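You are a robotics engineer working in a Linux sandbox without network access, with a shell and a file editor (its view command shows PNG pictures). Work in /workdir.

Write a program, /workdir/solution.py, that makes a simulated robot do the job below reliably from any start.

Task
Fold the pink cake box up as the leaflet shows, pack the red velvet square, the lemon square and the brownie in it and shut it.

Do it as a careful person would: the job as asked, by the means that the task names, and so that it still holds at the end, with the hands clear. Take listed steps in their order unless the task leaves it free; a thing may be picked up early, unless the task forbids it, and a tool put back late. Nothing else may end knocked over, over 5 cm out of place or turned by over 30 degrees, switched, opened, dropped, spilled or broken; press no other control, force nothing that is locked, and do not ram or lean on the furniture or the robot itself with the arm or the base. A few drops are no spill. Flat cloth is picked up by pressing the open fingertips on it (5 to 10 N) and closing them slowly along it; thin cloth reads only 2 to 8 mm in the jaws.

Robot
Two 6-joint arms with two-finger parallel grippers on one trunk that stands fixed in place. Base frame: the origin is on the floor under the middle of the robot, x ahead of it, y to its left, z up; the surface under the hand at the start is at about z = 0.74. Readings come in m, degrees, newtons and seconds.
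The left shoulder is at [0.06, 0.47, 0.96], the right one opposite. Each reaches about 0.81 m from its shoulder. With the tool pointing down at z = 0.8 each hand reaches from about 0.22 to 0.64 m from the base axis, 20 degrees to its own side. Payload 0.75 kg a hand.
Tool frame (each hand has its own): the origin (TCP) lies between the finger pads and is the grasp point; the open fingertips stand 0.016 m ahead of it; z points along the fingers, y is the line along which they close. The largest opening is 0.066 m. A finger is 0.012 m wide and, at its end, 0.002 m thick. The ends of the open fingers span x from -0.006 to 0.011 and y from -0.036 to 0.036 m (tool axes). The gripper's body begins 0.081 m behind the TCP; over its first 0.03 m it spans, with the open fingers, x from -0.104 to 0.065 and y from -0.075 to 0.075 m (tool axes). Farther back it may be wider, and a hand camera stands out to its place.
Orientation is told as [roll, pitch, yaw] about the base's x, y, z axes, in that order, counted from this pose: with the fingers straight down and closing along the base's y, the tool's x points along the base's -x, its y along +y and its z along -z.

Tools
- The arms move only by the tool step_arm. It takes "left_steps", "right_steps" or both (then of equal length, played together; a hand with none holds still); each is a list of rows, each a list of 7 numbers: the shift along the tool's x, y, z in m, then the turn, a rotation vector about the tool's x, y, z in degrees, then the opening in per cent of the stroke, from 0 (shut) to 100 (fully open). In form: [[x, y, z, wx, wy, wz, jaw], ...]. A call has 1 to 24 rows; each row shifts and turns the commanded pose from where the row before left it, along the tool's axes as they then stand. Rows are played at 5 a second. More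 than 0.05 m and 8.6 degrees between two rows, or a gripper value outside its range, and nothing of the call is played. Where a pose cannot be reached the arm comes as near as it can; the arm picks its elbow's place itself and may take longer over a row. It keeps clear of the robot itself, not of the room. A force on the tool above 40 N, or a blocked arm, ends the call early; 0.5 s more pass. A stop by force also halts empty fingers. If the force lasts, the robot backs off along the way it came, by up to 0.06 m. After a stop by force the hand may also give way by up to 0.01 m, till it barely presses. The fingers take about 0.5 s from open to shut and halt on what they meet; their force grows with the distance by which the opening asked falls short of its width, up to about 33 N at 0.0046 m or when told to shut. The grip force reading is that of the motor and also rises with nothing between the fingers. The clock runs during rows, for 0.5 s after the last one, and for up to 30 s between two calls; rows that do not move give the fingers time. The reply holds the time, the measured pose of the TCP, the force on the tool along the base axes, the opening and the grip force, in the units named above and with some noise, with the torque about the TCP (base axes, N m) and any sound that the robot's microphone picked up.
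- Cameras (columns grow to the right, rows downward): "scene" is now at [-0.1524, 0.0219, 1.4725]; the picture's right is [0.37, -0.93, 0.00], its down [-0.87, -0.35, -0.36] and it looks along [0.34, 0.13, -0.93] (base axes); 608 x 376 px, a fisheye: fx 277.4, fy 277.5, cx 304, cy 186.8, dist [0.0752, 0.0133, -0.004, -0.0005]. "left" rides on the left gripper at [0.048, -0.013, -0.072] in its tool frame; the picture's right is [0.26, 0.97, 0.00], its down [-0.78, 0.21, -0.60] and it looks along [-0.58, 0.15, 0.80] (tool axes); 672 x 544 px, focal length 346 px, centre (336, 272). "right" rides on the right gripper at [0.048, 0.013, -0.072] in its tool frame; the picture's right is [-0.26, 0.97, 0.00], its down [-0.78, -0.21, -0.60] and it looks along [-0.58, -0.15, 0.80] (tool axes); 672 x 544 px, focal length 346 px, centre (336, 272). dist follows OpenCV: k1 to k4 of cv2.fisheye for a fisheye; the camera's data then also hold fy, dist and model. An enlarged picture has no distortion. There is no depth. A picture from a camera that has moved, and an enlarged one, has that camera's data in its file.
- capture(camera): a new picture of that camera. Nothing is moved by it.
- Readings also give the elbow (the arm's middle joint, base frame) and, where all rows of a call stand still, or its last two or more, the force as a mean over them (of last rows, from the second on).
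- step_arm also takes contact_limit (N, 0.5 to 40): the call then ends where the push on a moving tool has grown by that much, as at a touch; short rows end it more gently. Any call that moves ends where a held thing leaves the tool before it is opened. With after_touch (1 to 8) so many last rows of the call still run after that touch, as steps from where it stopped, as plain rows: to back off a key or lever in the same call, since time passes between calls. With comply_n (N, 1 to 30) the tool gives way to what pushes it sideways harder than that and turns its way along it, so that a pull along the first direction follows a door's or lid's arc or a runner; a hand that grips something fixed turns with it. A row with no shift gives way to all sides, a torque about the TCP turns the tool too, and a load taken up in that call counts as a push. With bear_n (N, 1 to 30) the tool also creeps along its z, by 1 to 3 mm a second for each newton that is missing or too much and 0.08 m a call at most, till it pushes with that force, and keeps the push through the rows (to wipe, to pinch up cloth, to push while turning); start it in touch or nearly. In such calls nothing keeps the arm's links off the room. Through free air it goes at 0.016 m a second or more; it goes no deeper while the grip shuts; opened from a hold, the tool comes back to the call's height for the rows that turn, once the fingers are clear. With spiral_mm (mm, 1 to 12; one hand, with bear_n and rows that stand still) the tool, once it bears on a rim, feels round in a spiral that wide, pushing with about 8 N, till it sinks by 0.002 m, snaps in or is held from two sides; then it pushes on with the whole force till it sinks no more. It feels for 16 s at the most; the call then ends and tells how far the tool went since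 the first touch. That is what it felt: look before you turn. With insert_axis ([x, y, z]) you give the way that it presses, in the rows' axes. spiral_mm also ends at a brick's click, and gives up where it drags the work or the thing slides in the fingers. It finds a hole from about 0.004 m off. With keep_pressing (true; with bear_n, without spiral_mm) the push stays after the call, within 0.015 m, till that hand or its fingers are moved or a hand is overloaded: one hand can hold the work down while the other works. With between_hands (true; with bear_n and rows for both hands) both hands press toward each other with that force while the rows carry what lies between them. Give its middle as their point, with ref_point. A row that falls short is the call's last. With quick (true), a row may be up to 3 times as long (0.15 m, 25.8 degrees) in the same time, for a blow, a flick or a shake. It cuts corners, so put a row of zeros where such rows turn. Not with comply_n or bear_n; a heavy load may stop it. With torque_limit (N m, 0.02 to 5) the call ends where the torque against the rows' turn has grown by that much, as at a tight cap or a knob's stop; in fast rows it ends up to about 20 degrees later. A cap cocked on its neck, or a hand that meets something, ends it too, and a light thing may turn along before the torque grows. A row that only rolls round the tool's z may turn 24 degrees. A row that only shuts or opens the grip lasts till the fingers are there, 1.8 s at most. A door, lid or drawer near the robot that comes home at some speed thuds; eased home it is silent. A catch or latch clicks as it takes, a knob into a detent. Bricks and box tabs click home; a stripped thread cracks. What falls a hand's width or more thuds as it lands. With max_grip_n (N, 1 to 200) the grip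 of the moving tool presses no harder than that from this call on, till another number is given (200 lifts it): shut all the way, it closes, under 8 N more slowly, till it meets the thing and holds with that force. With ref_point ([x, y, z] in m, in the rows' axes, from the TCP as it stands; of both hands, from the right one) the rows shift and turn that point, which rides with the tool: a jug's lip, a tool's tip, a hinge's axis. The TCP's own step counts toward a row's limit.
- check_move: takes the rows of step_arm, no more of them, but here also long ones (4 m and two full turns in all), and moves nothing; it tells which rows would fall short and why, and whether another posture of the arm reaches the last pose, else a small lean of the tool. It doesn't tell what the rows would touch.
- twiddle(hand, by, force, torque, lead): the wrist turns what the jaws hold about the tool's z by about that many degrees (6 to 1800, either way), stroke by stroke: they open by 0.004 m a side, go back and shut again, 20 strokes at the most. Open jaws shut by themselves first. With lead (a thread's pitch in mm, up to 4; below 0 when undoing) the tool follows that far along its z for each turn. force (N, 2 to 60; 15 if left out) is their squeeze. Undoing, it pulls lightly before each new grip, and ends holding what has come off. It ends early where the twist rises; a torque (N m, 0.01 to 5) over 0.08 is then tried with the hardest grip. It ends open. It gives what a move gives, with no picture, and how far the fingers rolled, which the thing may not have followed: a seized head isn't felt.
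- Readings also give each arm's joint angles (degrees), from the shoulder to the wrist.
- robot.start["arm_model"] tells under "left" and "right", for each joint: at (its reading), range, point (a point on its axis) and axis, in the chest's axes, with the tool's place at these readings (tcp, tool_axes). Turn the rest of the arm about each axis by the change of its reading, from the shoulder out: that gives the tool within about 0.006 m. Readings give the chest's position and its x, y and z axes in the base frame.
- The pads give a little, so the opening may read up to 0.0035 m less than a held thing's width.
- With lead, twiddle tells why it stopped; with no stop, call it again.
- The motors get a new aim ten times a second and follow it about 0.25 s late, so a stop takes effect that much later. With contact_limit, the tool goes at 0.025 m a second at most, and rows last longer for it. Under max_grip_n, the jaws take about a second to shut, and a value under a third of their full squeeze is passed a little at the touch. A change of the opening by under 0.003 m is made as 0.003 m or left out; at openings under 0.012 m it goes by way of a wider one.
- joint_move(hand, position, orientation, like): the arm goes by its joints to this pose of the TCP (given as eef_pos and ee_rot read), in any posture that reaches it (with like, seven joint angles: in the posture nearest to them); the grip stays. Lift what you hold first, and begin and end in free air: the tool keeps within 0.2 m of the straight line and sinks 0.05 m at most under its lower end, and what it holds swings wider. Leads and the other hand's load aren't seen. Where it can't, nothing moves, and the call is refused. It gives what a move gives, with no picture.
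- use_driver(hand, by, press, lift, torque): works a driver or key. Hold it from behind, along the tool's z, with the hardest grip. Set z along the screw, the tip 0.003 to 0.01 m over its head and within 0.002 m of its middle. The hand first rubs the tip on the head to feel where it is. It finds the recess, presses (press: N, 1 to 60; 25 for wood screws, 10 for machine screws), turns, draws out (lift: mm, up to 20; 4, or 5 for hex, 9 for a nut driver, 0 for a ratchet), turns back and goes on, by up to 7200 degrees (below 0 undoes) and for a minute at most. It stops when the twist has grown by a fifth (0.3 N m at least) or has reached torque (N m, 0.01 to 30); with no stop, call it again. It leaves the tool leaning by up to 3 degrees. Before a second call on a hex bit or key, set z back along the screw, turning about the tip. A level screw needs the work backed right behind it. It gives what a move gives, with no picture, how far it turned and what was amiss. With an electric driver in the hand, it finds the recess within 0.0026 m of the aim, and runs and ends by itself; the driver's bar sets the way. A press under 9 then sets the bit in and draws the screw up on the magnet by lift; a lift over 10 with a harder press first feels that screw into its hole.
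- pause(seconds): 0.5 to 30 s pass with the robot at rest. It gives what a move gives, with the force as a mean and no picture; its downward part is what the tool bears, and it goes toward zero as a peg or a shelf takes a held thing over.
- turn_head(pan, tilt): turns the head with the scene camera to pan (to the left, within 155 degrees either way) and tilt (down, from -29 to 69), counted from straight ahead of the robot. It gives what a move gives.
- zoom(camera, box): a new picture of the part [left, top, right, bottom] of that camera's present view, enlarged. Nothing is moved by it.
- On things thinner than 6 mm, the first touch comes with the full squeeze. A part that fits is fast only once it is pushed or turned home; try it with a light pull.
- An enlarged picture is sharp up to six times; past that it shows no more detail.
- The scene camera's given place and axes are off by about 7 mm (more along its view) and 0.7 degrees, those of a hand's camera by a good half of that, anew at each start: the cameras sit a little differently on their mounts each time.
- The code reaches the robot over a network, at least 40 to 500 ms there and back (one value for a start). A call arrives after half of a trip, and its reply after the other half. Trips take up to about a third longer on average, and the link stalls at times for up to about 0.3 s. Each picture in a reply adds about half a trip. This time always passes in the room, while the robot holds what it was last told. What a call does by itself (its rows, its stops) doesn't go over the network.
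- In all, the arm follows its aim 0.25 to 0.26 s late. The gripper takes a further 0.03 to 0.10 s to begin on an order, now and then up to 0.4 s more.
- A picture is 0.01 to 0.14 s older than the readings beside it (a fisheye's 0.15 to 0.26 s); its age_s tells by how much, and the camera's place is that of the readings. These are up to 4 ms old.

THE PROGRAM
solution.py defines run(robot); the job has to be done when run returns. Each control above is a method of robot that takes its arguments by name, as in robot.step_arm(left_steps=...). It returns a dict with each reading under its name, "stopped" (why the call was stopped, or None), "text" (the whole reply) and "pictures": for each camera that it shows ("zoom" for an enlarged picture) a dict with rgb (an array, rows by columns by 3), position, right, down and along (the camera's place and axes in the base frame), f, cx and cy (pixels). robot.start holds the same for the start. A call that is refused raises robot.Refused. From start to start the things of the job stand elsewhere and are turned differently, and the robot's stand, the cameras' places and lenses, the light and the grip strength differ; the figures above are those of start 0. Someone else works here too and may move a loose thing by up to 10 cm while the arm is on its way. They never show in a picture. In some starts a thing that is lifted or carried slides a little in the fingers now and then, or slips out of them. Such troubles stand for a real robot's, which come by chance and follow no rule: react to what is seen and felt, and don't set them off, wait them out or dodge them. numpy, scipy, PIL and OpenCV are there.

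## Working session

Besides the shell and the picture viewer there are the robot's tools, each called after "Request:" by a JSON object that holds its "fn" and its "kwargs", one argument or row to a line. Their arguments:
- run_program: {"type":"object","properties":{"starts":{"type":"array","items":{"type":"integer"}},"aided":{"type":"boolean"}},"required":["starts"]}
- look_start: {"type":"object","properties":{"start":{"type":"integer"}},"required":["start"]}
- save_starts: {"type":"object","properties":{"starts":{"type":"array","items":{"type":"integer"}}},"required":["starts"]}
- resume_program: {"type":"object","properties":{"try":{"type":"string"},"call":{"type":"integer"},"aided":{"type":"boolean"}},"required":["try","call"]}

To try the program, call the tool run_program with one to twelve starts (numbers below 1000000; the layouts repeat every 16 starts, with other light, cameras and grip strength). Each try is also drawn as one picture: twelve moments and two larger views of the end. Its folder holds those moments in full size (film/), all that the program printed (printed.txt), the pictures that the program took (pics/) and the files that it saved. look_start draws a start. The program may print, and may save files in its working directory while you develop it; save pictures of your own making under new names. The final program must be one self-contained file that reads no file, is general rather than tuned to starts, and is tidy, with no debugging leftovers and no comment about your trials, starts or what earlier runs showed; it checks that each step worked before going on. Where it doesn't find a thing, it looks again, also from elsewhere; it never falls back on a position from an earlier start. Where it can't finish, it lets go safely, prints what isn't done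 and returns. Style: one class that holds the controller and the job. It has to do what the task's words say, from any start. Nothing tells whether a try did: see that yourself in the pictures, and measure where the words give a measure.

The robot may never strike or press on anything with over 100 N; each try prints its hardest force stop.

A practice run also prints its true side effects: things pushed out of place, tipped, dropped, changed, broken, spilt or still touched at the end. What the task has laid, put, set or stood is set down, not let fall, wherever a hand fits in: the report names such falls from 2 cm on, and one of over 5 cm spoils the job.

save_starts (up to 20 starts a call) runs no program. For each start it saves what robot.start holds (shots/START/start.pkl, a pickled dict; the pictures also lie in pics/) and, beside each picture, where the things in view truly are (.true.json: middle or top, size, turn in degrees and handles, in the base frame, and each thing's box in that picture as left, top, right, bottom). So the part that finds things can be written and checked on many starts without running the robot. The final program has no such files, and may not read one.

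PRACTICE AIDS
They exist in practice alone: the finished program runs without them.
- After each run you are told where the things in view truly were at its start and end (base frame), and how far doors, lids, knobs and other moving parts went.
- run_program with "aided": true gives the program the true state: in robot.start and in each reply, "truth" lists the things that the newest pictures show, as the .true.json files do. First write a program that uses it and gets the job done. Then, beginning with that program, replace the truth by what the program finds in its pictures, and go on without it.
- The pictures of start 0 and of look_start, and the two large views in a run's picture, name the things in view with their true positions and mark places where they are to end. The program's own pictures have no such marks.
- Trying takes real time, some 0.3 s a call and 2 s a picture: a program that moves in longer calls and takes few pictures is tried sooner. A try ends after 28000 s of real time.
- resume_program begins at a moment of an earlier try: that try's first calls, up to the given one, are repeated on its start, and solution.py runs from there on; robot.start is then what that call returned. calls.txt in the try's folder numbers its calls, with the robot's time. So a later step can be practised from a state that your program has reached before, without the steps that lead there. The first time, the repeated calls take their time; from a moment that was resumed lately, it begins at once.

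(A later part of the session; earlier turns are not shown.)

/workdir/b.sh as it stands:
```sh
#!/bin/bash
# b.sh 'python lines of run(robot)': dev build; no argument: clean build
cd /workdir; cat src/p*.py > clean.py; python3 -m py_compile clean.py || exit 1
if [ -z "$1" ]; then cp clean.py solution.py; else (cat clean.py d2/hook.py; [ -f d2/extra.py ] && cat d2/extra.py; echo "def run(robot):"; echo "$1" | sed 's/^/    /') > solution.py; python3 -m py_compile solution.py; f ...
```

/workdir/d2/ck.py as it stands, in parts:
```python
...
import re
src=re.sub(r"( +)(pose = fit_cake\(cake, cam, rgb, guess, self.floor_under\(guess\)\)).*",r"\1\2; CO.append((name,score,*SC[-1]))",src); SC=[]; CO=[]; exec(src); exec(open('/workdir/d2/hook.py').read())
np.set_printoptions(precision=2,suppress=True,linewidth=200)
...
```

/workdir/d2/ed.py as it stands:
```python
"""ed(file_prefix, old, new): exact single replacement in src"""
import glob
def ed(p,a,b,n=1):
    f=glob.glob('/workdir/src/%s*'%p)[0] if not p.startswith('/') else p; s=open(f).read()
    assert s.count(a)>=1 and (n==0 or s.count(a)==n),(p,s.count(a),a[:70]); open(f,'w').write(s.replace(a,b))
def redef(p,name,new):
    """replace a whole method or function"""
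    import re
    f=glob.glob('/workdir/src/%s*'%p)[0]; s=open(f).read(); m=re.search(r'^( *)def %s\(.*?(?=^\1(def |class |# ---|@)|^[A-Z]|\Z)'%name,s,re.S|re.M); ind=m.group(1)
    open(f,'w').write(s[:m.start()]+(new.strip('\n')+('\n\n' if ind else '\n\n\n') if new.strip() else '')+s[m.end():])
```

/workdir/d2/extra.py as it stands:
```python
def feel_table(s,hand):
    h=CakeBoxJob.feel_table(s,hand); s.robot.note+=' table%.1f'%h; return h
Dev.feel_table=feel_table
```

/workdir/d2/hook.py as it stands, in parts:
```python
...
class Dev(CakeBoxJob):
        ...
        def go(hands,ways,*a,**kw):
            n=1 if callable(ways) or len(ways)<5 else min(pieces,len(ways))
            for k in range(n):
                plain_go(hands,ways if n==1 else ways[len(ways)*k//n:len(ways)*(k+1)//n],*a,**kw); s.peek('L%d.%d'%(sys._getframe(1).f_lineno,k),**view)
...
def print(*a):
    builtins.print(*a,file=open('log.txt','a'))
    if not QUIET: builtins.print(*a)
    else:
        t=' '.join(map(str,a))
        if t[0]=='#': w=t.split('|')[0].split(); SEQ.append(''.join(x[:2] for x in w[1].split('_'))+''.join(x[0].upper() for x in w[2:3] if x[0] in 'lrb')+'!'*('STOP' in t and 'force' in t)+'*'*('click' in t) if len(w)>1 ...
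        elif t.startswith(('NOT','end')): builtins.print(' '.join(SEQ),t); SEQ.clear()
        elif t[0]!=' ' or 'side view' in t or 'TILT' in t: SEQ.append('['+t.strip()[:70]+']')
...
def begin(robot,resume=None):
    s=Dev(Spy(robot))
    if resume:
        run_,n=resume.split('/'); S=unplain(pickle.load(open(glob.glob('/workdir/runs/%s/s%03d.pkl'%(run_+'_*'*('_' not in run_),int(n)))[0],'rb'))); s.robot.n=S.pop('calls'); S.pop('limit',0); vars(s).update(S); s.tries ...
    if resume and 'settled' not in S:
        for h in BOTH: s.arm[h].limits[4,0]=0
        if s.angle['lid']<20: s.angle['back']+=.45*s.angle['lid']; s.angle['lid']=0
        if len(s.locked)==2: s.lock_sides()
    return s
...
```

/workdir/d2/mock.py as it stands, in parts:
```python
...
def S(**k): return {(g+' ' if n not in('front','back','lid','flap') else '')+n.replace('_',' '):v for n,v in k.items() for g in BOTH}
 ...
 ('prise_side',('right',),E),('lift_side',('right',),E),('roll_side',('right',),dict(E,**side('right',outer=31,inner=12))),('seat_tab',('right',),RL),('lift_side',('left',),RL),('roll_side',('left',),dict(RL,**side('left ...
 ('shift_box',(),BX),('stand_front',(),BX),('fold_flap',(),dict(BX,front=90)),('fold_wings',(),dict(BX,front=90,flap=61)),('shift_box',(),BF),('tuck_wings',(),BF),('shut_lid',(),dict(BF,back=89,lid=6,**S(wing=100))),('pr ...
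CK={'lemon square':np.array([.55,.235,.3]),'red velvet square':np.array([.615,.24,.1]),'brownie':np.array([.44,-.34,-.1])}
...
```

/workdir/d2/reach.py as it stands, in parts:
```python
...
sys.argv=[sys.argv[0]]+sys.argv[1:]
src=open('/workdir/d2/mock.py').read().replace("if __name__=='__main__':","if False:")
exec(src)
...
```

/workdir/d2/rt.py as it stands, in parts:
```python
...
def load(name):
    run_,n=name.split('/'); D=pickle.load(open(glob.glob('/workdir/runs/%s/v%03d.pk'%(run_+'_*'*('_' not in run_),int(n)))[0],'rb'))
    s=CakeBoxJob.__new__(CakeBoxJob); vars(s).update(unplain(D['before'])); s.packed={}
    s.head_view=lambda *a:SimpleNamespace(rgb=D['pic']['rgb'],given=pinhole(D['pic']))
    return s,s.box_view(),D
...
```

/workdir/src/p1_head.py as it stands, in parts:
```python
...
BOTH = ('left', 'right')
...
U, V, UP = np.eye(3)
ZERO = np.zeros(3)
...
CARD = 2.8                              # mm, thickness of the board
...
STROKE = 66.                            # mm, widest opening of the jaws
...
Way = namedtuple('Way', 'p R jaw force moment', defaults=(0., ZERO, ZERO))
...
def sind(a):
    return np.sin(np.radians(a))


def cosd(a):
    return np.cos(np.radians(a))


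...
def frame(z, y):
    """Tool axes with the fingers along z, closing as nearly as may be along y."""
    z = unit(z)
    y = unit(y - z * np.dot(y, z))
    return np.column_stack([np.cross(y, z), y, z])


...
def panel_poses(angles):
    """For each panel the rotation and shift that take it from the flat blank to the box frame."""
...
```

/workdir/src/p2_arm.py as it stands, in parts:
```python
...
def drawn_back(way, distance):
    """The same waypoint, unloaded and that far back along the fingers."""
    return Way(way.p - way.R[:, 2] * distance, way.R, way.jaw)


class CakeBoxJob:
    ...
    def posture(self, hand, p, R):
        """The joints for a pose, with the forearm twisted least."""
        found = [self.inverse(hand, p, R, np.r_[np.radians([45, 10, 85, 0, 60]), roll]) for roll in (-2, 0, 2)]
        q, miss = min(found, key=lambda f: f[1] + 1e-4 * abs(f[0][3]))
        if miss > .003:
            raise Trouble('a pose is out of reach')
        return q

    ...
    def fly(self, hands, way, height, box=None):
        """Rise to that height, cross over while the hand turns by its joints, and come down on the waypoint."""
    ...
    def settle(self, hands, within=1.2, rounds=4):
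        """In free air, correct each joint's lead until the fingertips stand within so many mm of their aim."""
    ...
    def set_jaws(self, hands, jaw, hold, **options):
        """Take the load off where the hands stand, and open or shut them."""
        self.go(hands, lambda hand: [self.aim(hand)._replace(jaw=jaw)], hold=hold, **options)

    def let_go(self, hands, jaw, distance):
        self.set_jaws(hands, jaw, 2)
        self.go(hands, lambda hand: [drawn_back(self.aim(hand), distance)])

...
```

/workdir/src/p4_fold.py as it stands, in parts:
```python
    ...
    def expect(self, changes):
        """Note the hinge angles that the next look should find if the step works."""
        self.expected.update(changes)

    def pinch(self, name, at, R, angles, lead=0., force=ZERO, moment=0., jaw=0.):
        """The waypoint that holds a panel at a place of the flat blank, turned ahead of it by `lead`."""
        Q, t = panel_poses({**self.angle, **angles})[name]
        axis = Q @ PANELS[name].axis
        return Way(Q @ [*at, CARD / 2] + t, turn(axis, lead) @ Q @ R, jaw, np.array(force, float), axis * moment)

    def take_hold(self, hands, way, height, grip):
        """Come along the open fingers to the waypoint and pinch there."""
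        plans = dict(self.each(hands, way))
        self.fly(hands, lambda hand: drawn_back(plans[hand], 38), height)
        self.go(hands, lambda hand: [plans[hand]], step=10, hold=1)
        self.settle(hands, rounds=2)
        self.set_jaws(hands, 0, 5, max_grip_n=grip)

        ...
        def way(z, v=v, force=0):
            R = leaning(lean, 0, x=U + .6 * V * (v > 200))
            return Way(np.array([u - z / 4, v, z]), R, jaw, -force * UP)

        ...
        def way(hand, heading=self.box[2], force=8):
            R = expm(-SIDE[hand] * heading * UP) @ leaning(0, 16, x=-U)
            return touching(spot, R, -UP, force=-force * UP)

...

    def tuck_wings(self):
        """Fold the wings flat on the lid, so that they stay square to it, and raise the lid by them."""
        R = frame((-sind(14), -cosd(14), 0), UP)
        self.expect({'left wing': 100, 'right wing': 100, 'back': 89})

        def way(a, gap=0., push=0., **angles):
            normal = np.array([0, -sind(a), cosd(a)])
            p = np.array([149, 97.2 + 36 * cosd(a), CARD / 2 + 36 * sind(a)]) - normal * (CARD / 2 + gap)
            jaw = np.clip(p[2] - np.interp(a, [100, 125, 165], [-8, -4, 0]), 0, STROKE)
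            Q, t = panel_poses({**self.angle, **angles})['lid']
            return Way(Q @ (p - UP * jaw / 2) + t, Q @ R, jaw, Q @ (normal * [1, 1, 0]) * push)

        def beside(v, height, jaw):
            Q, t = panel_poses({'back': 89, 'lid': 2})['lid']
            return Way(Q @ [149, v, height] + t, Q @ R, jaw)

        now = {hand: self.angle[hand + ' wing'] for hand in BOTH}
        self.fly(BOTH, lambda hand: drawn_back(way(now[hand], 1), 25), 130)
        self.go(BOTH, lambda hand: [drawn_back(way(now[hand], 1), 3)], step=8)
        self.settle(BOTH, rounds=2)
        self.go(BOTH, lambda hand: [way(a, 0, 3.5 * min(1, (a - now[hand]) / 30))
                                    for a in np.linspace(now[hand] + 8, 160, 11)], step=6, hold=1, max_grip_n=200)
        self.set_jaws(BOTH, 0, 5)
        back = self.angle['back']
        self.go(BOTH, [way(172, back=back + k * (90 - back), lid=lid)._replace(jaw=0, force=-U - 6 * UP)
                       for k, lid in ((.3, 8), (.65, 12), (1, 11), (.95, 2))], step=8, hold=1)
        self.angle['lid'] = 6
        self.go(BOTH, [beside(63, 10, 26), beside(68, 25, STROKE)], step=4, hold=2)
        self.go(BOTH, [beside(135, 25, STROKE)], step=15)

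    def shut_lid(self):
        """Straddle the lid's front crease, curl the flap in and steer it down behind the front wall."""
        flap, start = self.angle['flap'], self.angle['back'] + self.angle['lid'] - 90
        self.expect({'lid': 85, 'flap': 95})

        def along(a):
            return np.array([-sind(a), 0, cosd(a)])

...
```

View /tmp/rt.png

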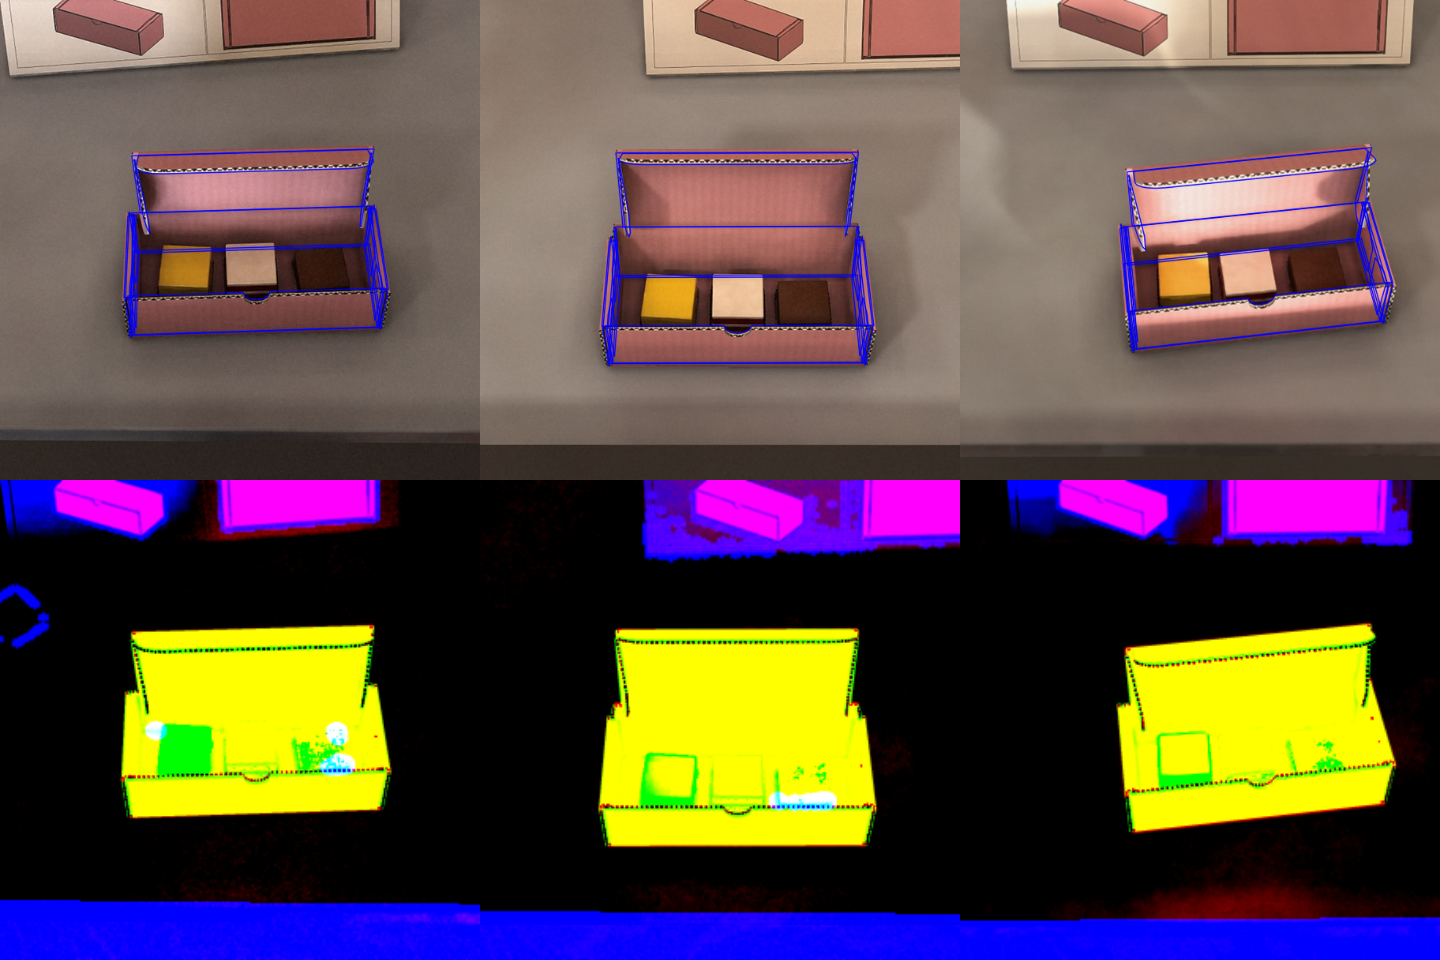

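```bash
cd /workdir && ls runs/099_start11/h*.pk runs/099_start1/h*.pk | tr '\n' ' '; python3 - <<'E'
import pickle,glob,cv2,numpy as np
ims=[]
for d in ('099_start11','099_start1'):
    f=sorted(glob.glob('runs/%s/h*.pk'%d))[-1]; D=pickle.load(open(f,'rb')); a=cv2.resize(D['pic']['rgb'],(672,544))
    print([(t['name'][14:],t.get('now'),t['centre']) for t in D['truth'] if 'box' in t['name']])
    f=sorted(glob.glob('runs/%s/v*.pk'%d))[-1]; D=pickle.load(open(f,'rb')); ims.append(np.hstack([a,cv2.resize(D['pic']['rgb'],(544,544))]))
cv2.imwrite('/tmp/m.png',np.vstack(ims)[...,::-1])
E
```

```text
runs/099_start1/h058.pk runs/099_start1/h083.pk runs/099_start1/h089.pk runs/099_start1/h110.pk runs/099_start1/h480.pk runs/099_start1/h502.pk runs/099_start1/h541.pk runs/099_start1/h589.pk runs/099_start1/h599.pk runs/099_start11/h066.pk runs/099_start11/h089.pk runs/099_start11/h095.pk runs/099_start11/h117.pk runs/099_start11/h462.pk runs/099_start11/h486.pk runs/099_start11/h523.pk runs/099_start11/h566.pk runs/099_start11/h576.pk Traceback (most recent call last):
  File "<stdin>", line 5, in <module>
KeyError: 'centre'
```

View /tmp/m.png

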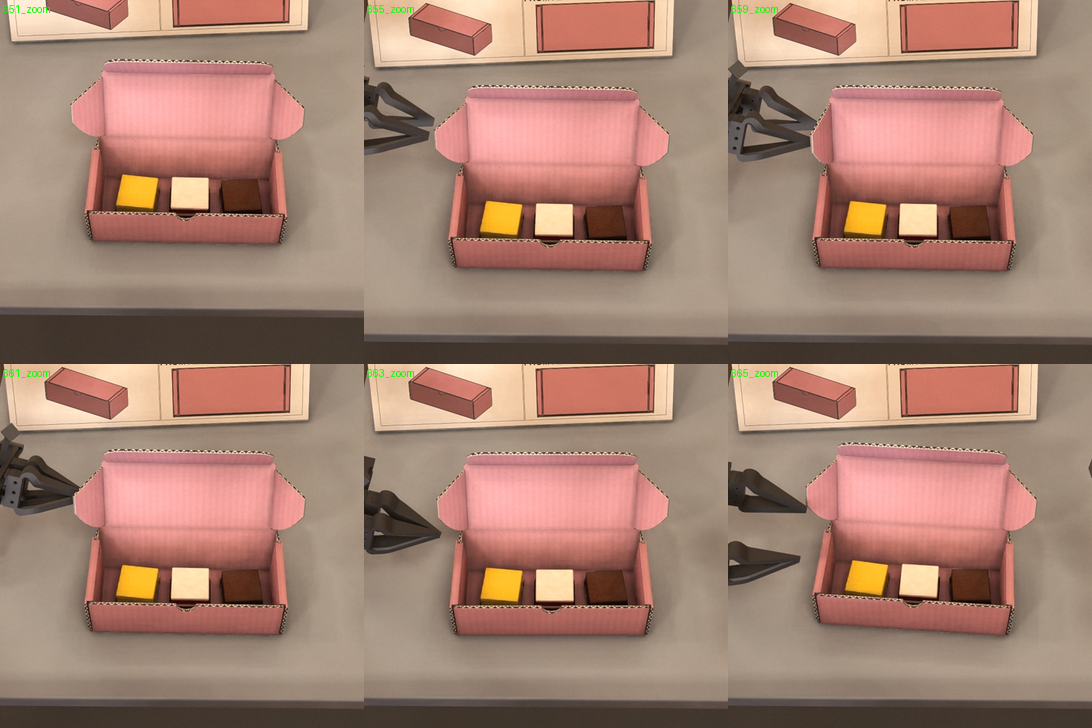

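```bash
cd /workdir && python3 - <<'E'
import pickle,glob,cv2,numpy as np
ims=[]
for d in ('099_start11','099_start1'):
    f=sorted(glob.glob('runs/%s/h*.pk'%d))[-1]; D=pickle.load(open(f,'rb')); a=cv2.resize(D['pic']['rgb'],(672,544))
    print([(t['name'][14:],t.get('now')) for t in D['truth'] if 'box' in t['name']])
    f=sorted(glob.glob('runs/%s/v*.pk'%d))[-1]; D=pickle.load(open(f,'rb')); ims.append(np.hstack([a,cv2.resize(D['pic']['rgb'],(544,544))]))
cv2.imwrite('/tmp/m.png',np.vstack(ims)[...,::-1])
E
```

```text
[('', None), ('inside', None), ('left wall top', 83.8), ('left outer wall', 89.5), ('left lid wing', 99.9), ('left inner wall', 95.4), ('left front ear', 89.3), ('left back ear', 89.3), ('lid', 91.5)]
[('', None), ('inside', None), ('left wall top', 82.5), ('left outer wall', 89.6), ('left lid wing', 100.2), ('left inner wall', 96.7), ('left front ear', 89.3), ('left back ear', 89.4), ('lid', 91.5)]
```

View /tmp/m.png

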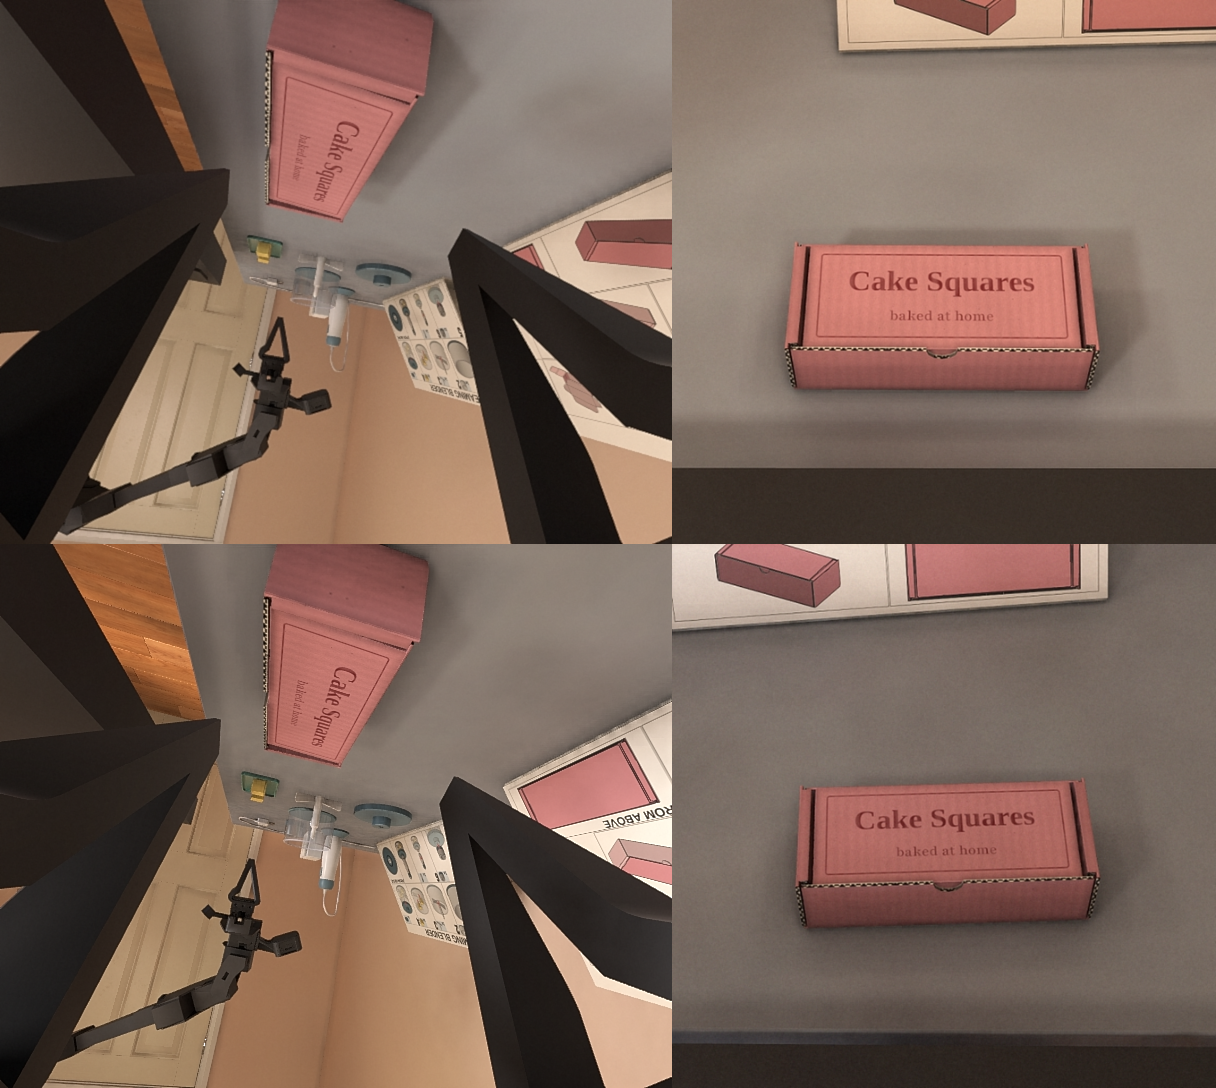

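```bash
cd /workdir
cat > /tmp/e.py <<'E'
exec(open('d2/ed.py').read())
ed('p4',"""        self.go(BOTH, lambda hand: [way(a, 0, 3.5 * min(1, (a - now[hand]) / 30))
                                    for a in np.linspace(now[hand] + 8, 160, 11)], step=6, hold=1, max_grip_n=200)
        self.set_jaws(BOTH, 0, 5)
        back = self.angle['back']
        self.go(BOTH, [way(172, back=back + k * (90 - back), lid=lid)._replace(jaw=0, force=-U - 6 * UP)
                       for k, lid in ((.3, 8), (.65, 12), (1, 11), (.95, 2))], step=8, hold=1)
""","""        self.go(BOTH, lambda hand: [way(a, 0, 3.5 * min(1, (a - now[hand]) / 30))
                                    for a in np.linspace(now[hand] + 4, max(now[hand] + 4, 100), 5)],
                step=6, max_grip_n=200)
        # The right wing has been bent more and gives first. Once clamped, it holds the box against the other.
        sweep = [way(a, 0, 3.5) for a in range(110, 161, 10)] + [clamp(ZERO)]
        self.go('right', [stage._replace(force=-3.5 * V) for stage in sweep], step=6, hold=4)
        self.go(BOTH, lambda hand: [stage if hand == 'left' else clamp(stage.force * V) for stage in sweep],
                step=6, hold=4)
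        back = self.angle['back']
        self.go(BOTH, [clamp(-U - 6 * UP, back=back + k * (90 - back), lid=lid)
                       for k, lid in ((.3, 8), (.65, 12), (1, 11), (.95, 2))], step=8, hold=1)
""")
ed('p4',"""        def beside(v, height, jaw):""","""        def clamp(force, **angles):
            return way(172, **angles)._replace(jaw=0, force=force)

        def beside(v, height, jaw):""")
ed('/workdir/d2/hook.py',"""    if resume:
""","""    if type(resume)==list:
        def when(r):
            d,n=r.split('/'); return [float(l.split()[1]) for l in open('/workdir/runs/%s/calls.txt'%d) if l.split()[0]==str(int(n))][0]
        resume=min(resume,key=lambda r:abs(when(r)-robot.start['time']))
    if resume:
""")
E
python3 /tmp/e.py; grep -n "pack_cake r" runs/099_start11/log.txt; python3 d2/mock.py tuck_wings
./b.sh "s=begin(robot,['099_start7/474','099_start3/590','099_start11/542']); s.limit=1; s.watch('tuck_wings',2,at=(40,0,70),half=64); play(s,'shut')"
```

```text
36:#544 pack_cake r | B79? lid-19? fl83? | -10,-1,-0 m9
   tuck_wings:1298 table 11
   tuck_wings:1300 table 10
   tuck_wings:1305 table 8
   tuck_wings:1306 table 8
   tuck_wings:1309 table 9
rows 108
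```

```bash
cd /workdir && ./b.sh "s=begin(robot,['099_start7/474','099_start3/590','099_start11/544']); s.look(); s.limit=1; s.watch('tuck_wings',2,at=(40,0,70),half=64); play(s,'shut')"
```

```text
(no output)
```

Request:
{"fn": "resume_program", "kwargs": {
  "try": "099_start7",
  "call": 474,
  "aided": true
}}

```text
start 7: the program ran to its end; ended at 1057 s after 22 calls; force stops 0; side effects: none; picture: runs/103_start7/film.png
truly, at the start (base frame, m): pink cake box middle [0.347, -0.011, 0.741], turned -82.0 degrees; red velvet square middle [0.338, 0.334, 0.755], turned 145.0 degrees; pink cake box inside top [0.351, -0.011, 0.743], turned -82.0 degrees; lemon square middle [0.418, 0.264, 0.754], turned 124.0 degrees; brownie middle [0.433, -0.307, 0.752], turned -84.0 degrees; pink cake box front wall middle [0.275, -0.021, 0.741], turned to -0.0 degrees (shut 90.0, open 0.0); pink cake box right front ear middle [0.294, -0.144, 0.741], turned to -0.0 degrees (shut 90.0, open 0.0); pink cake box right outer wall middle [0.367, -0.147, 0.741], turned to -0.0 degrees (shut 90.0, open 0.0); pink cake box right wall top middle [0.371, -0.179, 0.741], turned to -0.0 degrees (shut 90.0, open 0.0); pink cake box back wall middle [0.42, -0.001, 0.741], turned to -0.0 degrees (shut 90.0, open 0.0); pink cake box right back ear middle [0.436, -0.124, 0.741], turned to 0.0 degrees (shut 90.0, open 0.0); pink cake box left front ear middle [0.259, 0.101, 0.741], turned to -0.0 degrees (shut 90.0, open 0.0); pink cake box right inner wall middle [0.376, -0.211, 0.741], turned to 0.0 degrees (shut 90.0, open 0.0); pink cake box left outer wall middle [0.328, 0.125, 0.741], turned to -0.0 degrees (shut 90.0, open 0.0); pink cake box left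 back ear middle [0.401, 0.121, 0.741], turned to 0.0 degrees (shut 90.0, open 0.0); pink cake box lid middle [0.491, 0.009, 0.741], turned to -0.0 degrees (shut 90.0, open 0.0)
truly, at the end (base frame, m): pink cake box middle [0.368, 0.029, 0.741], turned -95.0 degrees; red velvet square middle [0.367, 0.024, 0.758], turned 85.0 degrees; pink cake box inside top [0.372, 0.028, 0.743], turned -95.0 degrees; lemon square middle [0.376, 0.085, 0.757], turned 81.0 degrees; brownie middle [0.371, -0.034, 0.755], turned -89.0 degrees; butter cube middle [0.315, -0.433, 0.757], turned -85.0 degrees; butter plate middle [0.315, -0.46, 0.744], turned -90.0 degrees; butter cube middle [0.315, -0.487, 0.757], turned -94.0 degrees; creaming paddle middle [0.445, -0.46, 0.786], turned 0.0 degrees; push pop lid middle [0.43, 0.473, 0.754], turned -90.0 degrees; push pop lid middle [0.52, 0.473, 0.754], turned -90.0 degrees; pink cake box left wall top middle [0.378, 0.134, 0.8], turned to 84.6 degrees (shut 90.0, open 0.0); pink cake box left lid wing middle [0.398, 0.12, 0.84], turned to 100.2 degrees (shut 90.0, open 0.0); swirl-topped sponge middle [0.437, 0.572, 0.766], turned -90.0 degrees; pink cake box left front ear middle [0.353, 0.136, 0.769], turned to 89.3 degrees (shut 90.0, open 0.0); pink cake box left outer wall middle [0.378, 0.137, 0.771], turned to 89.5 degrees (shut 90.0, open 0.0)
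truly, parts that move: pink cake box front wall turns from 90 (shut) to 0 (open) degrees: -0 at the start, -0 to -0 on the way, -0 at the end; pink cake box right front ear turns from 90 (shut) to 0 (open) degrees: -0 at the start, -0 to 89.3 on the way, 89.3 at the end; pink cake box right outer wall turns from 90 (shut) to 0 (open) degrees: -0 at the start, -0 to 89.5 on the way, 89.5 at the end; pink cake box right wall top turns from 90 (shut) to 0 (open) degrees: -0 at the start, -0 to 85.2 on the way, 85.2 at the end; pink cake box back wall turns from 90 (shut) to 0 (open) degrees: -0 at the start, -0 to 66.7 on the way, 66.7 at the end; pink cake box right back ear turns from 90 (shut) to 0 (open) degrees: 0 at the start, 0 to 89.3 on the way, 89.3 at the end; pink cake box left front ear turns from 90 (shut) to 0 (open) degrees: -0 at the start, -0 to 89.3 on the way, 89.3 at the end; pink cake box right inner wall turns from 90 (shut) to 0 (open) degrees: 0 at the start, 0 to 94 on the way, 94 at the end
#475 pack_cake r | lid0? Lfe89? Rfe89? | -5,2,-3 
     red 1,-4,0 (-2,-5,0)
   L1298.0  | Lw58 Lbe89 Rbe89 Lt85 Li95 B66 | d-1,1,0 t0 l-2,-1,2 F-11,5,6 o39 r1,2,-1 F-11,-4,5 o36
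   L1300.0  | Lw109 Rw106 | d-4,-1,1 t1 l-5,-9,3 F-11,8,6 o46 r-4,-5,2 F-10,-8,6 o44
   L1305.0  | Lw123 Rw119 fl53 | d-6,8,2 t0 l-5,-9,3 F-6,5,4 o46 r-4,-5,2 F-10,-8,5 o34
   L1305.1  | Lw133 Rw172 | d-8,24,0 t0 l-5,-10,3 F-5,3,3 o46 r-5,-6,3 F-11,-8,5 o5
   L1306.0  | Lw172 lid2 | d-6,19,0 t2 l-1,-2,3 F-13,7,8 o9 r0,-2,1 F-6,-4,5 o5
   L1309.0  | lid11 F97 | d-12,21,-2 t7 l-6,-2,3 F-10,4,18 o9 r-8,2,-12 F-7,-2,9 o5
   L1312.0  | Rw102 Lw100 lid4 F91 | d1,25,-2 t0 l-2,0,-2 F11,-5,-10 o66 r0,0,-3 F10,6,-9 o66
   L1313.0  | | d1,25,-2 t0 l-1,0,1 F10,-5,-10 o66 r1,0,-5 F10,5,-11 o66
#496 tuck_wings | B89? lid6? Lw102 Rw103? | -1,26,-6 
NOT DONE: dev limit 
end #496 sim 1057s real 44s cpu 3s
```

Request:
{"fn": "resume_program", "kwargs": {
  "try": "099_start3",
  "call": 590,
  "aided": true
}}

```text
start 3: the program ran to its end; ended at 1290 s after 22 calls; force stops 0; side effects: none; picture: runs/104_start3/film.png
truly, at the start (base frame, m): pink cake box middle [0.35, -0.027, 0.741], turned -76.0 degrees; red velvet square middle [0.345, 0.232, 0.755], turned 17.0 degrees; pink cake box inside top [0.354, -0.026, 0.743], turned -76.0 degrees; lemon square middle [0.465, 0.226, 0.754], turned -23.0 degrees; brownie middle [0.602, -0.301, 0.752], turned 108.0 degrees; pink cake box left back ear middle [0.39, 0.11, 0.741], turned to 0.0 degrees (shut 90.0, open 0.0); pink cake box left wall top middle [0.31, 0.138, 0.741], turned to -0.0 degrees (shut 90.0, open 0.0); pink cake box left lid wing middle [0.462, 0.121, 0.741], turned to 0.0 degrees (shut 90.0, open 0.0); pink cake box left inner wall middle [0.302, 0.168, 0.741], turned to -0.0 degrees (shut 90.0, open 0.0); pink cake box left outer wall middle [0.317, 0.106, 0.741], turned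 to -0.0 degrees (shut 90.0, open 0.0); pink cake box right front ear middle [0.31, -0.165, 0.741], turned to -0.0 degrees (shut 90.0, open 0.0); pink cake box right outer wall middle [0.383, -0.161, 0.741], turned to 0.0 degrees (shut 90.0, open 0.0); pink cake box right wall top middle [0.391, -0.192, 0.741], turned to -0.0 degrees (shut 90.0, open 0.0); pink cake box front wall middle [0.279, -0.045, 0.741], turned to 0.0 degrees (shut 90.0, open 0.0); pink cake box right inner wall middle [0.398, -0.223, 0.741], turned to -0.0 degrees (shut 90.0, open 0.0); pink cake box right back ear middle [0.449, -0.131, 0.741], turned to 0.0 degrees (shut 90.0, open 0.0)
truly, at the end (base frame, m): pink cake box middle [0.356, 0.022, 0.741], turned -92.0 degrees; red velvet square middle [0.355, 0.017, 0.758], turned -1.0 degrees; pink cake box inside top [0.36, 0.022, 0.743], turned -92.0 degrees; lemon square middle [0.359, 0.08, 0.757], turned -5.0 degrees; brownie middle [0.358, -0.042, 0.755], turned 93.0 degrees; push pop lid middle [0.43, 0.373, 0.754], turned -90.0 degrees; swirl-topped sponge middle [0.437, 0.472, 0.766], turned -90.0 degrees; butter cube middle [0.315, -0.533, 0.757], turned -85.0 degrees; push pop lid middle [0.52, 0.373, 0.754], turned -90.0 degrees; flat-topped sponge middle [0.437, 0.548, 0.761], turned -90.0 degrees; flat-topped sponge middle [0.513, 0.472, 0.761], turned -90.0 degrees; butter plate middle [0.315, -0.56, 0.744], turned -90.0 degrees; sponge board middle [0.475, 0.51, 0.744], turned -90.0 degrees; pink cake box left wall top middle [0.36, 0.128, 0.8], turned to 82.6 degrees (shut 90.0, open 0.0); pink cake box left lid wing middle [0.383, 0.115, 0.841], turned to 100.2 degrees (shut 90.0, open 0.0); creaming paddle middle [0.445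, -0.56, 0.786], turned 0.0 degrees
truly, parts that move: pink cake box left back ear turns from 90 (shut) to 0 (open) degrees: 0 at the start, 0 to 89.3 on the way, 89.3 at the end; pink cake box left wall top turns from 90 (shut) to 0 (open) degrees: -0 at the start, -0 to 82.6 on the way, 82.6 at the end; pink cake box left lid wing turns from 90 (shut) to 0 (open) degrees: 0 at the start, 0 to 172 on the way, 100.2 at the end; pink cake box left inner wall turns from 90 (shut) to 0 (open) degrees: -0 at the start, -0 to 96.6 on the way, 96.6 at the end; pink cake box left outer wall turns from 90 (shut) to 0 (open) degrees: -0 at the start, -0 to 89.6 on the way, 89.6 at the end; pink cake box right front ear turns from 90 (shut) to 0 (open) degrees: -0 at the start, -0 to 89.3 on the way, 89.3 at the end; pink cake box right outer wall turns from 90 (shut) to 0 (open) degrees: 0 at the start, 0 to 89.6 on the way, 89.6 at the end; pink cake box right wall top turns from 90 (shut) to 0 (open) degrees: -0 at the start, -0 to 81.3 on the way, 81.3 at the end
#591 pack_cake r | lid0? Lfe89? Rt84? | -11,1,0 
     red 3,-4,0 (1,-6,-0)
   L1298.0  | Lbe89 Rbe89 Rt81 Li97 Ri98 B68 | d-1,0,0 t0 l0,-2,-4 F-9,5,6 o36 r1,0,-1 F-11,-5,6 o35
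   L1300.0  | Lw108 Rw106 | d-4,0,0 t0 l-6,-7,-1 F-8,6,6 o46 r-4,-6,3 F-11,-7,5 o44
   L1305.0  | Lw121 Rw119 fl52 | d-4,9,1 t0 l-6,-7,-1 F-6,6,6 o46 r-3,-6,4 F-10,-7,5 o34
   L1305.1  | Rw172 | d-4,24,-2 t0 l-6,-8,-1 F-5,3,4 o46 r-3,-7,4 F-11,-7,5 o5
   L1306.0  | Lw172 lid3 | d-5,18,0 t2 l-1,-2,0 F-10,6,7 o9 r1,-3,2 F-7,-3,5 o5
   L1309.0  | lid8 Rfe89 B88 F94 | d-9,20,-2 t4 l-6,-1,1 F-6,6,18 o9 r-8,0,-8 F-8,-3,11 o4
   L1312.0  | Rw102 Lw100 lid2 F91 | d0,23,-2 t0 l-2,0,-6 F9,-4,-11 o66 r1,-1,-2 F11,4,-9 o66
   L1313.0  | | d0,23,-2 t0 l-2,-3,-6 F7,-4,-10 o66 r-1,-3,-1 F10,4,-9 o66
#612 tuck_wings | B88? lid6? fl49? Lw102 Rw103? | -10,24,-1 ERR[2.  0.5 0.1] 
NOT DONE: dev limit 
end #612 sim 1289s real 47s cpu 2s
```

```bash
cd /workdir && cat > /tmp/e.py <<'E'
exec(open('d2/ed.py').read())
redef('p4','fold_wings','''
    def wing_pinch(self, a, load=0., jaw=0):
        return self.pinch('left wing', (146, 126), frame((-cosd(44), -sind(44), 0), -UP), {'left wing': a},
                          5 * load, (-1, 0, -3) if load else ZERO, .15 * load, jaw)

    def fold_wings(self):
        """Bend both wings past square, one after the other, while the other hand steadies the lid."""
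        top, rest, way = 104, 56, self.wing_pinch
        self.expect({'left wing': 54, 'right wing': 54, 'back': self.angle['back']})
        self.take_hold(BOTH, lambda hand: way(self.angle[hand + ' wing'], jaw=40), 130, 25)
        self.go(BOTH, lambda hand: [way(a, 1) for a in np.linspace(self.angle[hand + ' wing'], rest, 5)[1:]],
                step=8, ang=4, hold=1)
        for hand in BOTH:
            self.go(hand, [way(a, 1) for a in np.linspace(rest + 8, top, 5)], step=8, ang=4, hold=1)
            self.go(hand, [way(rest + k * (top - rest), k) for k in (.75, .5, .25, .01)], step=8, ang=4)
        self.let_go(BOTH, 15, 60)
''')
redef('p4','tuck_wings','''
    def tuck_wings(self):
        """Clamp the wings flat on the lid, so that they stay square to it, and raise the lid by them."""
        R = frame((-sind(14), -cosd(14), 0), UP)
        self.expect({'left wing': 100, 'right wing': 100, 'back': 89})

        def on_lid(v, height, jaw, force=ZERO, **angles):
            Q, t = panel_poses({**self.angle, **angles})['lid']
            return Way(Q @ [149, v, height] + t, Q @ R, jaw, force)

        def sweep(a, gap=0., push=0.):
            """One finger on the wing, the other behind the lid."""
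            normal = np.array([0, -sind(a), cosd(a)])
            _, v, height = [0, 97.2 + 36 * cosd(a), CARD / 2 + 36 * sind(a)] - normal * (CARD / 2 + gap)
            jaw = height - np.interp(a, [100, 125, 165], [-8, -4, 0])
            return on_lid(v, height - jaw / 2, jaw, normal * V * push)

        def clamp(hand):
            now = self.angle[hand + ' wing']
            self.fly(hand, drawn_back(sweep(now, 1), 25), 130)
            self.go(hand, [drawn_back(sweep(now, 1), 3)], step=8)
            self.settle(hand, rounds=2)
            self.go(hand, [sweep(a, 0, min(2.5, (a - now) / 12)) for a in np.linspace(now + 8, 160, 11)]
                    + [on_lid(61, 4, 0)], step=6, hold=5, max_grip_n=200)

        # The light box would give way, so one hand always holds it.
        self.take_hold('left', self.wing_pinch(self.angle['left wing'], jaw=40), 130, 25)
        clamp('right')
        self.let_go('left', 15, 60)
        clamp('left')
        back = self.angle['back']
        self.go(BOTH, [on_lid(61, 4, 0, -U - 6 * UP, back=back + k * (90 - back), lid=lid)
                       for k, lid in ((.3, 8), (.65, 12), (1, 11), (.95, 2))], step=8, hold=1)
        self.angle['lid'] = 4
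        self.go(BOTH, [on_lid(63, 10, 26, back=87), on_lid(68, 25, STROKE, back=87)], step=4, hold=2)
        self.go(BOTH, [on_lid(135, 25, STROKE, back=87)], step=15)
''')
ed('/workdir/d2/mock.py',"('tuck_wings',(),BF),","('tuck_wings',(),BF),('tuck_wings',(),dict(BF,back=89,lid=5,**S(wing=100))),('tuck_wings',(),dict(BF,back=89,lid=5,**S(wing=75))),")
E
python3 /tmp/e.py; python3 d2/mock.py tuck_wings;  ./b.sh "s=begin(robot,['099_start7/474','099_start3/590','099_start11/544']); s.look(); s.limit=1; s.watch('tuck_wings',2,at=(40,0,70),half=64); play(s,'shut')"
```

```text
   tuck_wings:1302 table 8
   tuck_wings:1304 table 8
   tuck_wings:1306 table 9
   tuck_wings:1304 fly L flap 0, L lid 0, L L wing 0
   tuck_wings:1306 table 11
   tuck_wings:1304 fly L flap 0
   tuck_wings:1306 table 11
rows 518
```

Request:
{"fn": "resume_program", "kwargs": {
  "try": "099_start7",
  "call": 474,
  "aided": true
}}

```text
start 7: the program ran to its end; ended at 1066 s after 28 calls; force stops 0; side effects: none; picture: runs/105_start7/film.png
truly, at the start (base frame, m): pink cake box middle [0.347, -0.011, 0.741], turned -82.0 degrees; red velvet square middle [0.338, 0.334, 0.755], turned 145.0 degrees; pink cake box inside top [0.351, -0.011, 0.743], turned -82.0 degrees; lemon square middle [0.418, 0.264, 0.754], turned 124.0 degrees; brownie middle [0.433, -0.307, 0.752], turned -84.0 degrees; pink cake box front wall middle [0.275, -0.021, 0.741], turned to -0.0 degrees (shut 90.0, open 0.0); pink cake box right front ear middle [0.294, -0.144, 0.741], turned to -0.0 degrees (shut 90.0, open 0.0); pink cake box right outer wall middle [0.367, -0.147, 0.741], turned to -0.0 degrees (shut 90.0, open 0.0); pink cake box right wall top middle [0.371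, -0.179, 0.741], turned to -0.0 degrees (shut 90.0, open 0.0); pink cake box back wall middle [0.42, -0.001, 0.741], turned to -0.0 degrees (shut 90.0, open 0.0); pink cake box right back ear middle [0.436, -0.124, 0.741], turned to 0.0 degrees (shut 90.0, open 0.0); pink cake box left front ear middle [0.259, 0.101, 0.741], turned to -0.0 degrees (shut 90.0, open 0.0); pink cake box right inner wall middle [0.376, -0.211, 0.741], turned to 0.0 degrees (shut 90.0, open 0.0); pink cake box left outer wall middle [0.328, 0.125, 0.741], turned to -0.0 degrees (shut 90.0, open 0.0); pink cake box left back ear middle [0.401, 0.121, 0.741], turned to 0.0 degrees (shut 90.0, open 0.0); pink cake box lid middle [0.491, 0.009, 0.741], turned to -0.0 degrees (shut 90.0, open 0.0)
truly, at the end (base frame, m): pink cake box middle [0.372, 0.018, 0.741], turned -91.0 degrees; red velvet square middle [0.37, 0.014, 0.758], turned 88.0 degrees; pink cake box inside top [0.376, 0.018, 0.743], turned -91.0 degrees; lemon square middle [0.378, 0.075, 0.757], turned 84.0 degrees; brownie middle [0.375, -0.044, 0.755], turned -86.0 degrees; butter cube middle [0.315, -0.433, 0.757], turned -85.0 degrees; butter plate middle [0.315, -0.46, 0.744], turned -90.0 degrees; butter cube middle [0.315, -0.487, 0.757], turned -94.0 degrees; creaming paddle middle [0.445, -0.46, 0.786], turned 0.0 degrees; push pop lid middle [0.43, 0.473, 0.754], turned -90.0 degrees; push pop lid middle [0.52, 0.473, 0.754], turned -90.0 degrees; swirl-topped sponge middle [0.437, 0.572, 0.766], turned -90.0 degrees; pink cake box left wall top middle [0.373, 0.123, 0.8], turned to 84.6 degrees (shut 90.0, open 0.0); pink cake box left lid wing middle [0.441, 0.126, 0.84], turned to 54.6 degrees (shut 90.0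, open 0.0); pink cake box left outer wall middle [0.373, 0.126, 0.771], turned to 89.5 degrees (shut 90.0, open 0.0); pink cake box left front ear middle [0.348, 0.123, 0.769], turned to 89.3 degrees (shut 90.0, open 0.0)
truly, parts that move: pink cake box front wall turns from 90 (shut) to 0 (open) degrees: -0 at the start, -0 to 90.6 on the way, 90.6 at the end; pink cake box right front ear turns from 90 (shut) to 0 (open) degrees: -0 at the start, -0 to 89.3 on the way, 89.3 at the end; pink cake box right outer wall turns from 90 (shut) to 0 (open) degrees: -0 at the start, -0 to 89.5 on the way, 89.5 at the end; pink cake box right wall top turns from 90 (shut) to 0 (open) degrees: -0 at the start, -0 to 85.2 on the way, 85.2 at the end; pink cake box back wall turns from 90 (shut) to 0 (open) degrees: -0 at the start, -0 to 66.7 on the way, 66.7 at the end; pink cake box right back ear turns from 90 (shut) to 0 (open) degrees: 0 at the start, 0 to 89.1 on the way, 89.1 at the end; pink cake box left front ear turns from 90 (shut) to 0 (open) degrees: -0 at the start, -0 to 89.3 on the way, 89.3 at the end; pink cake box right inner wall turns from 90 (shut) to 0 (open) degrees: 0 at the start, 0 to 94 on the way, 94 at the end
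#475 pack_cake r | lid0? Lfe89? Rfe89? | -5,2,-3 
     red 1,-4,0 (-2,-5,0)
   L935.0  | Lt85 Lbe89 Li95 fl53 B67 | d-1,0,0 t0 l-4,-1,3 F-9,9,2 o42
   L637.0  | | d-1,-1,0 t0 l0,-1,-1 F-3,2,3 o2
   L1295.0  | Rbe89 | d-1,0,0 t0 l0,-1,-2 F-2,2,3 o2 r0,2,0 F-11,-6,5 o36
   L1297.0  | Rw112 | d-2,0,-1 t0 l0,-1,-2 F-2,2,4 o2 r-3,-3,0 F-9,-7,5 o42
   L1297.1  | Rw172 Lw58 lid2 B65 | d0,6,-1 t2 l3,3,-2 F-5,6,0 o2 r1,3,-1 F-11,-13,6 o6
   L637.0  | Lw55 B67 | d0,8,-1 t0 l0,0,-2 F-2,3,1 o15 r0,1,-1 F-10,-6,5 o6
   L641.0  | lid0 | d0,8,-1 t0 l-2,-1,-1 F11,-9,-4 o15 r0,0,-1 F-8,-6,5 o6
tuck_wings: a hand did not get to its place
#502 tuck_wings | Rw104? | 2,15,-1 
NOT DONE: dev limit 
end #502 sim 1066s real 62s cpu 3s
```

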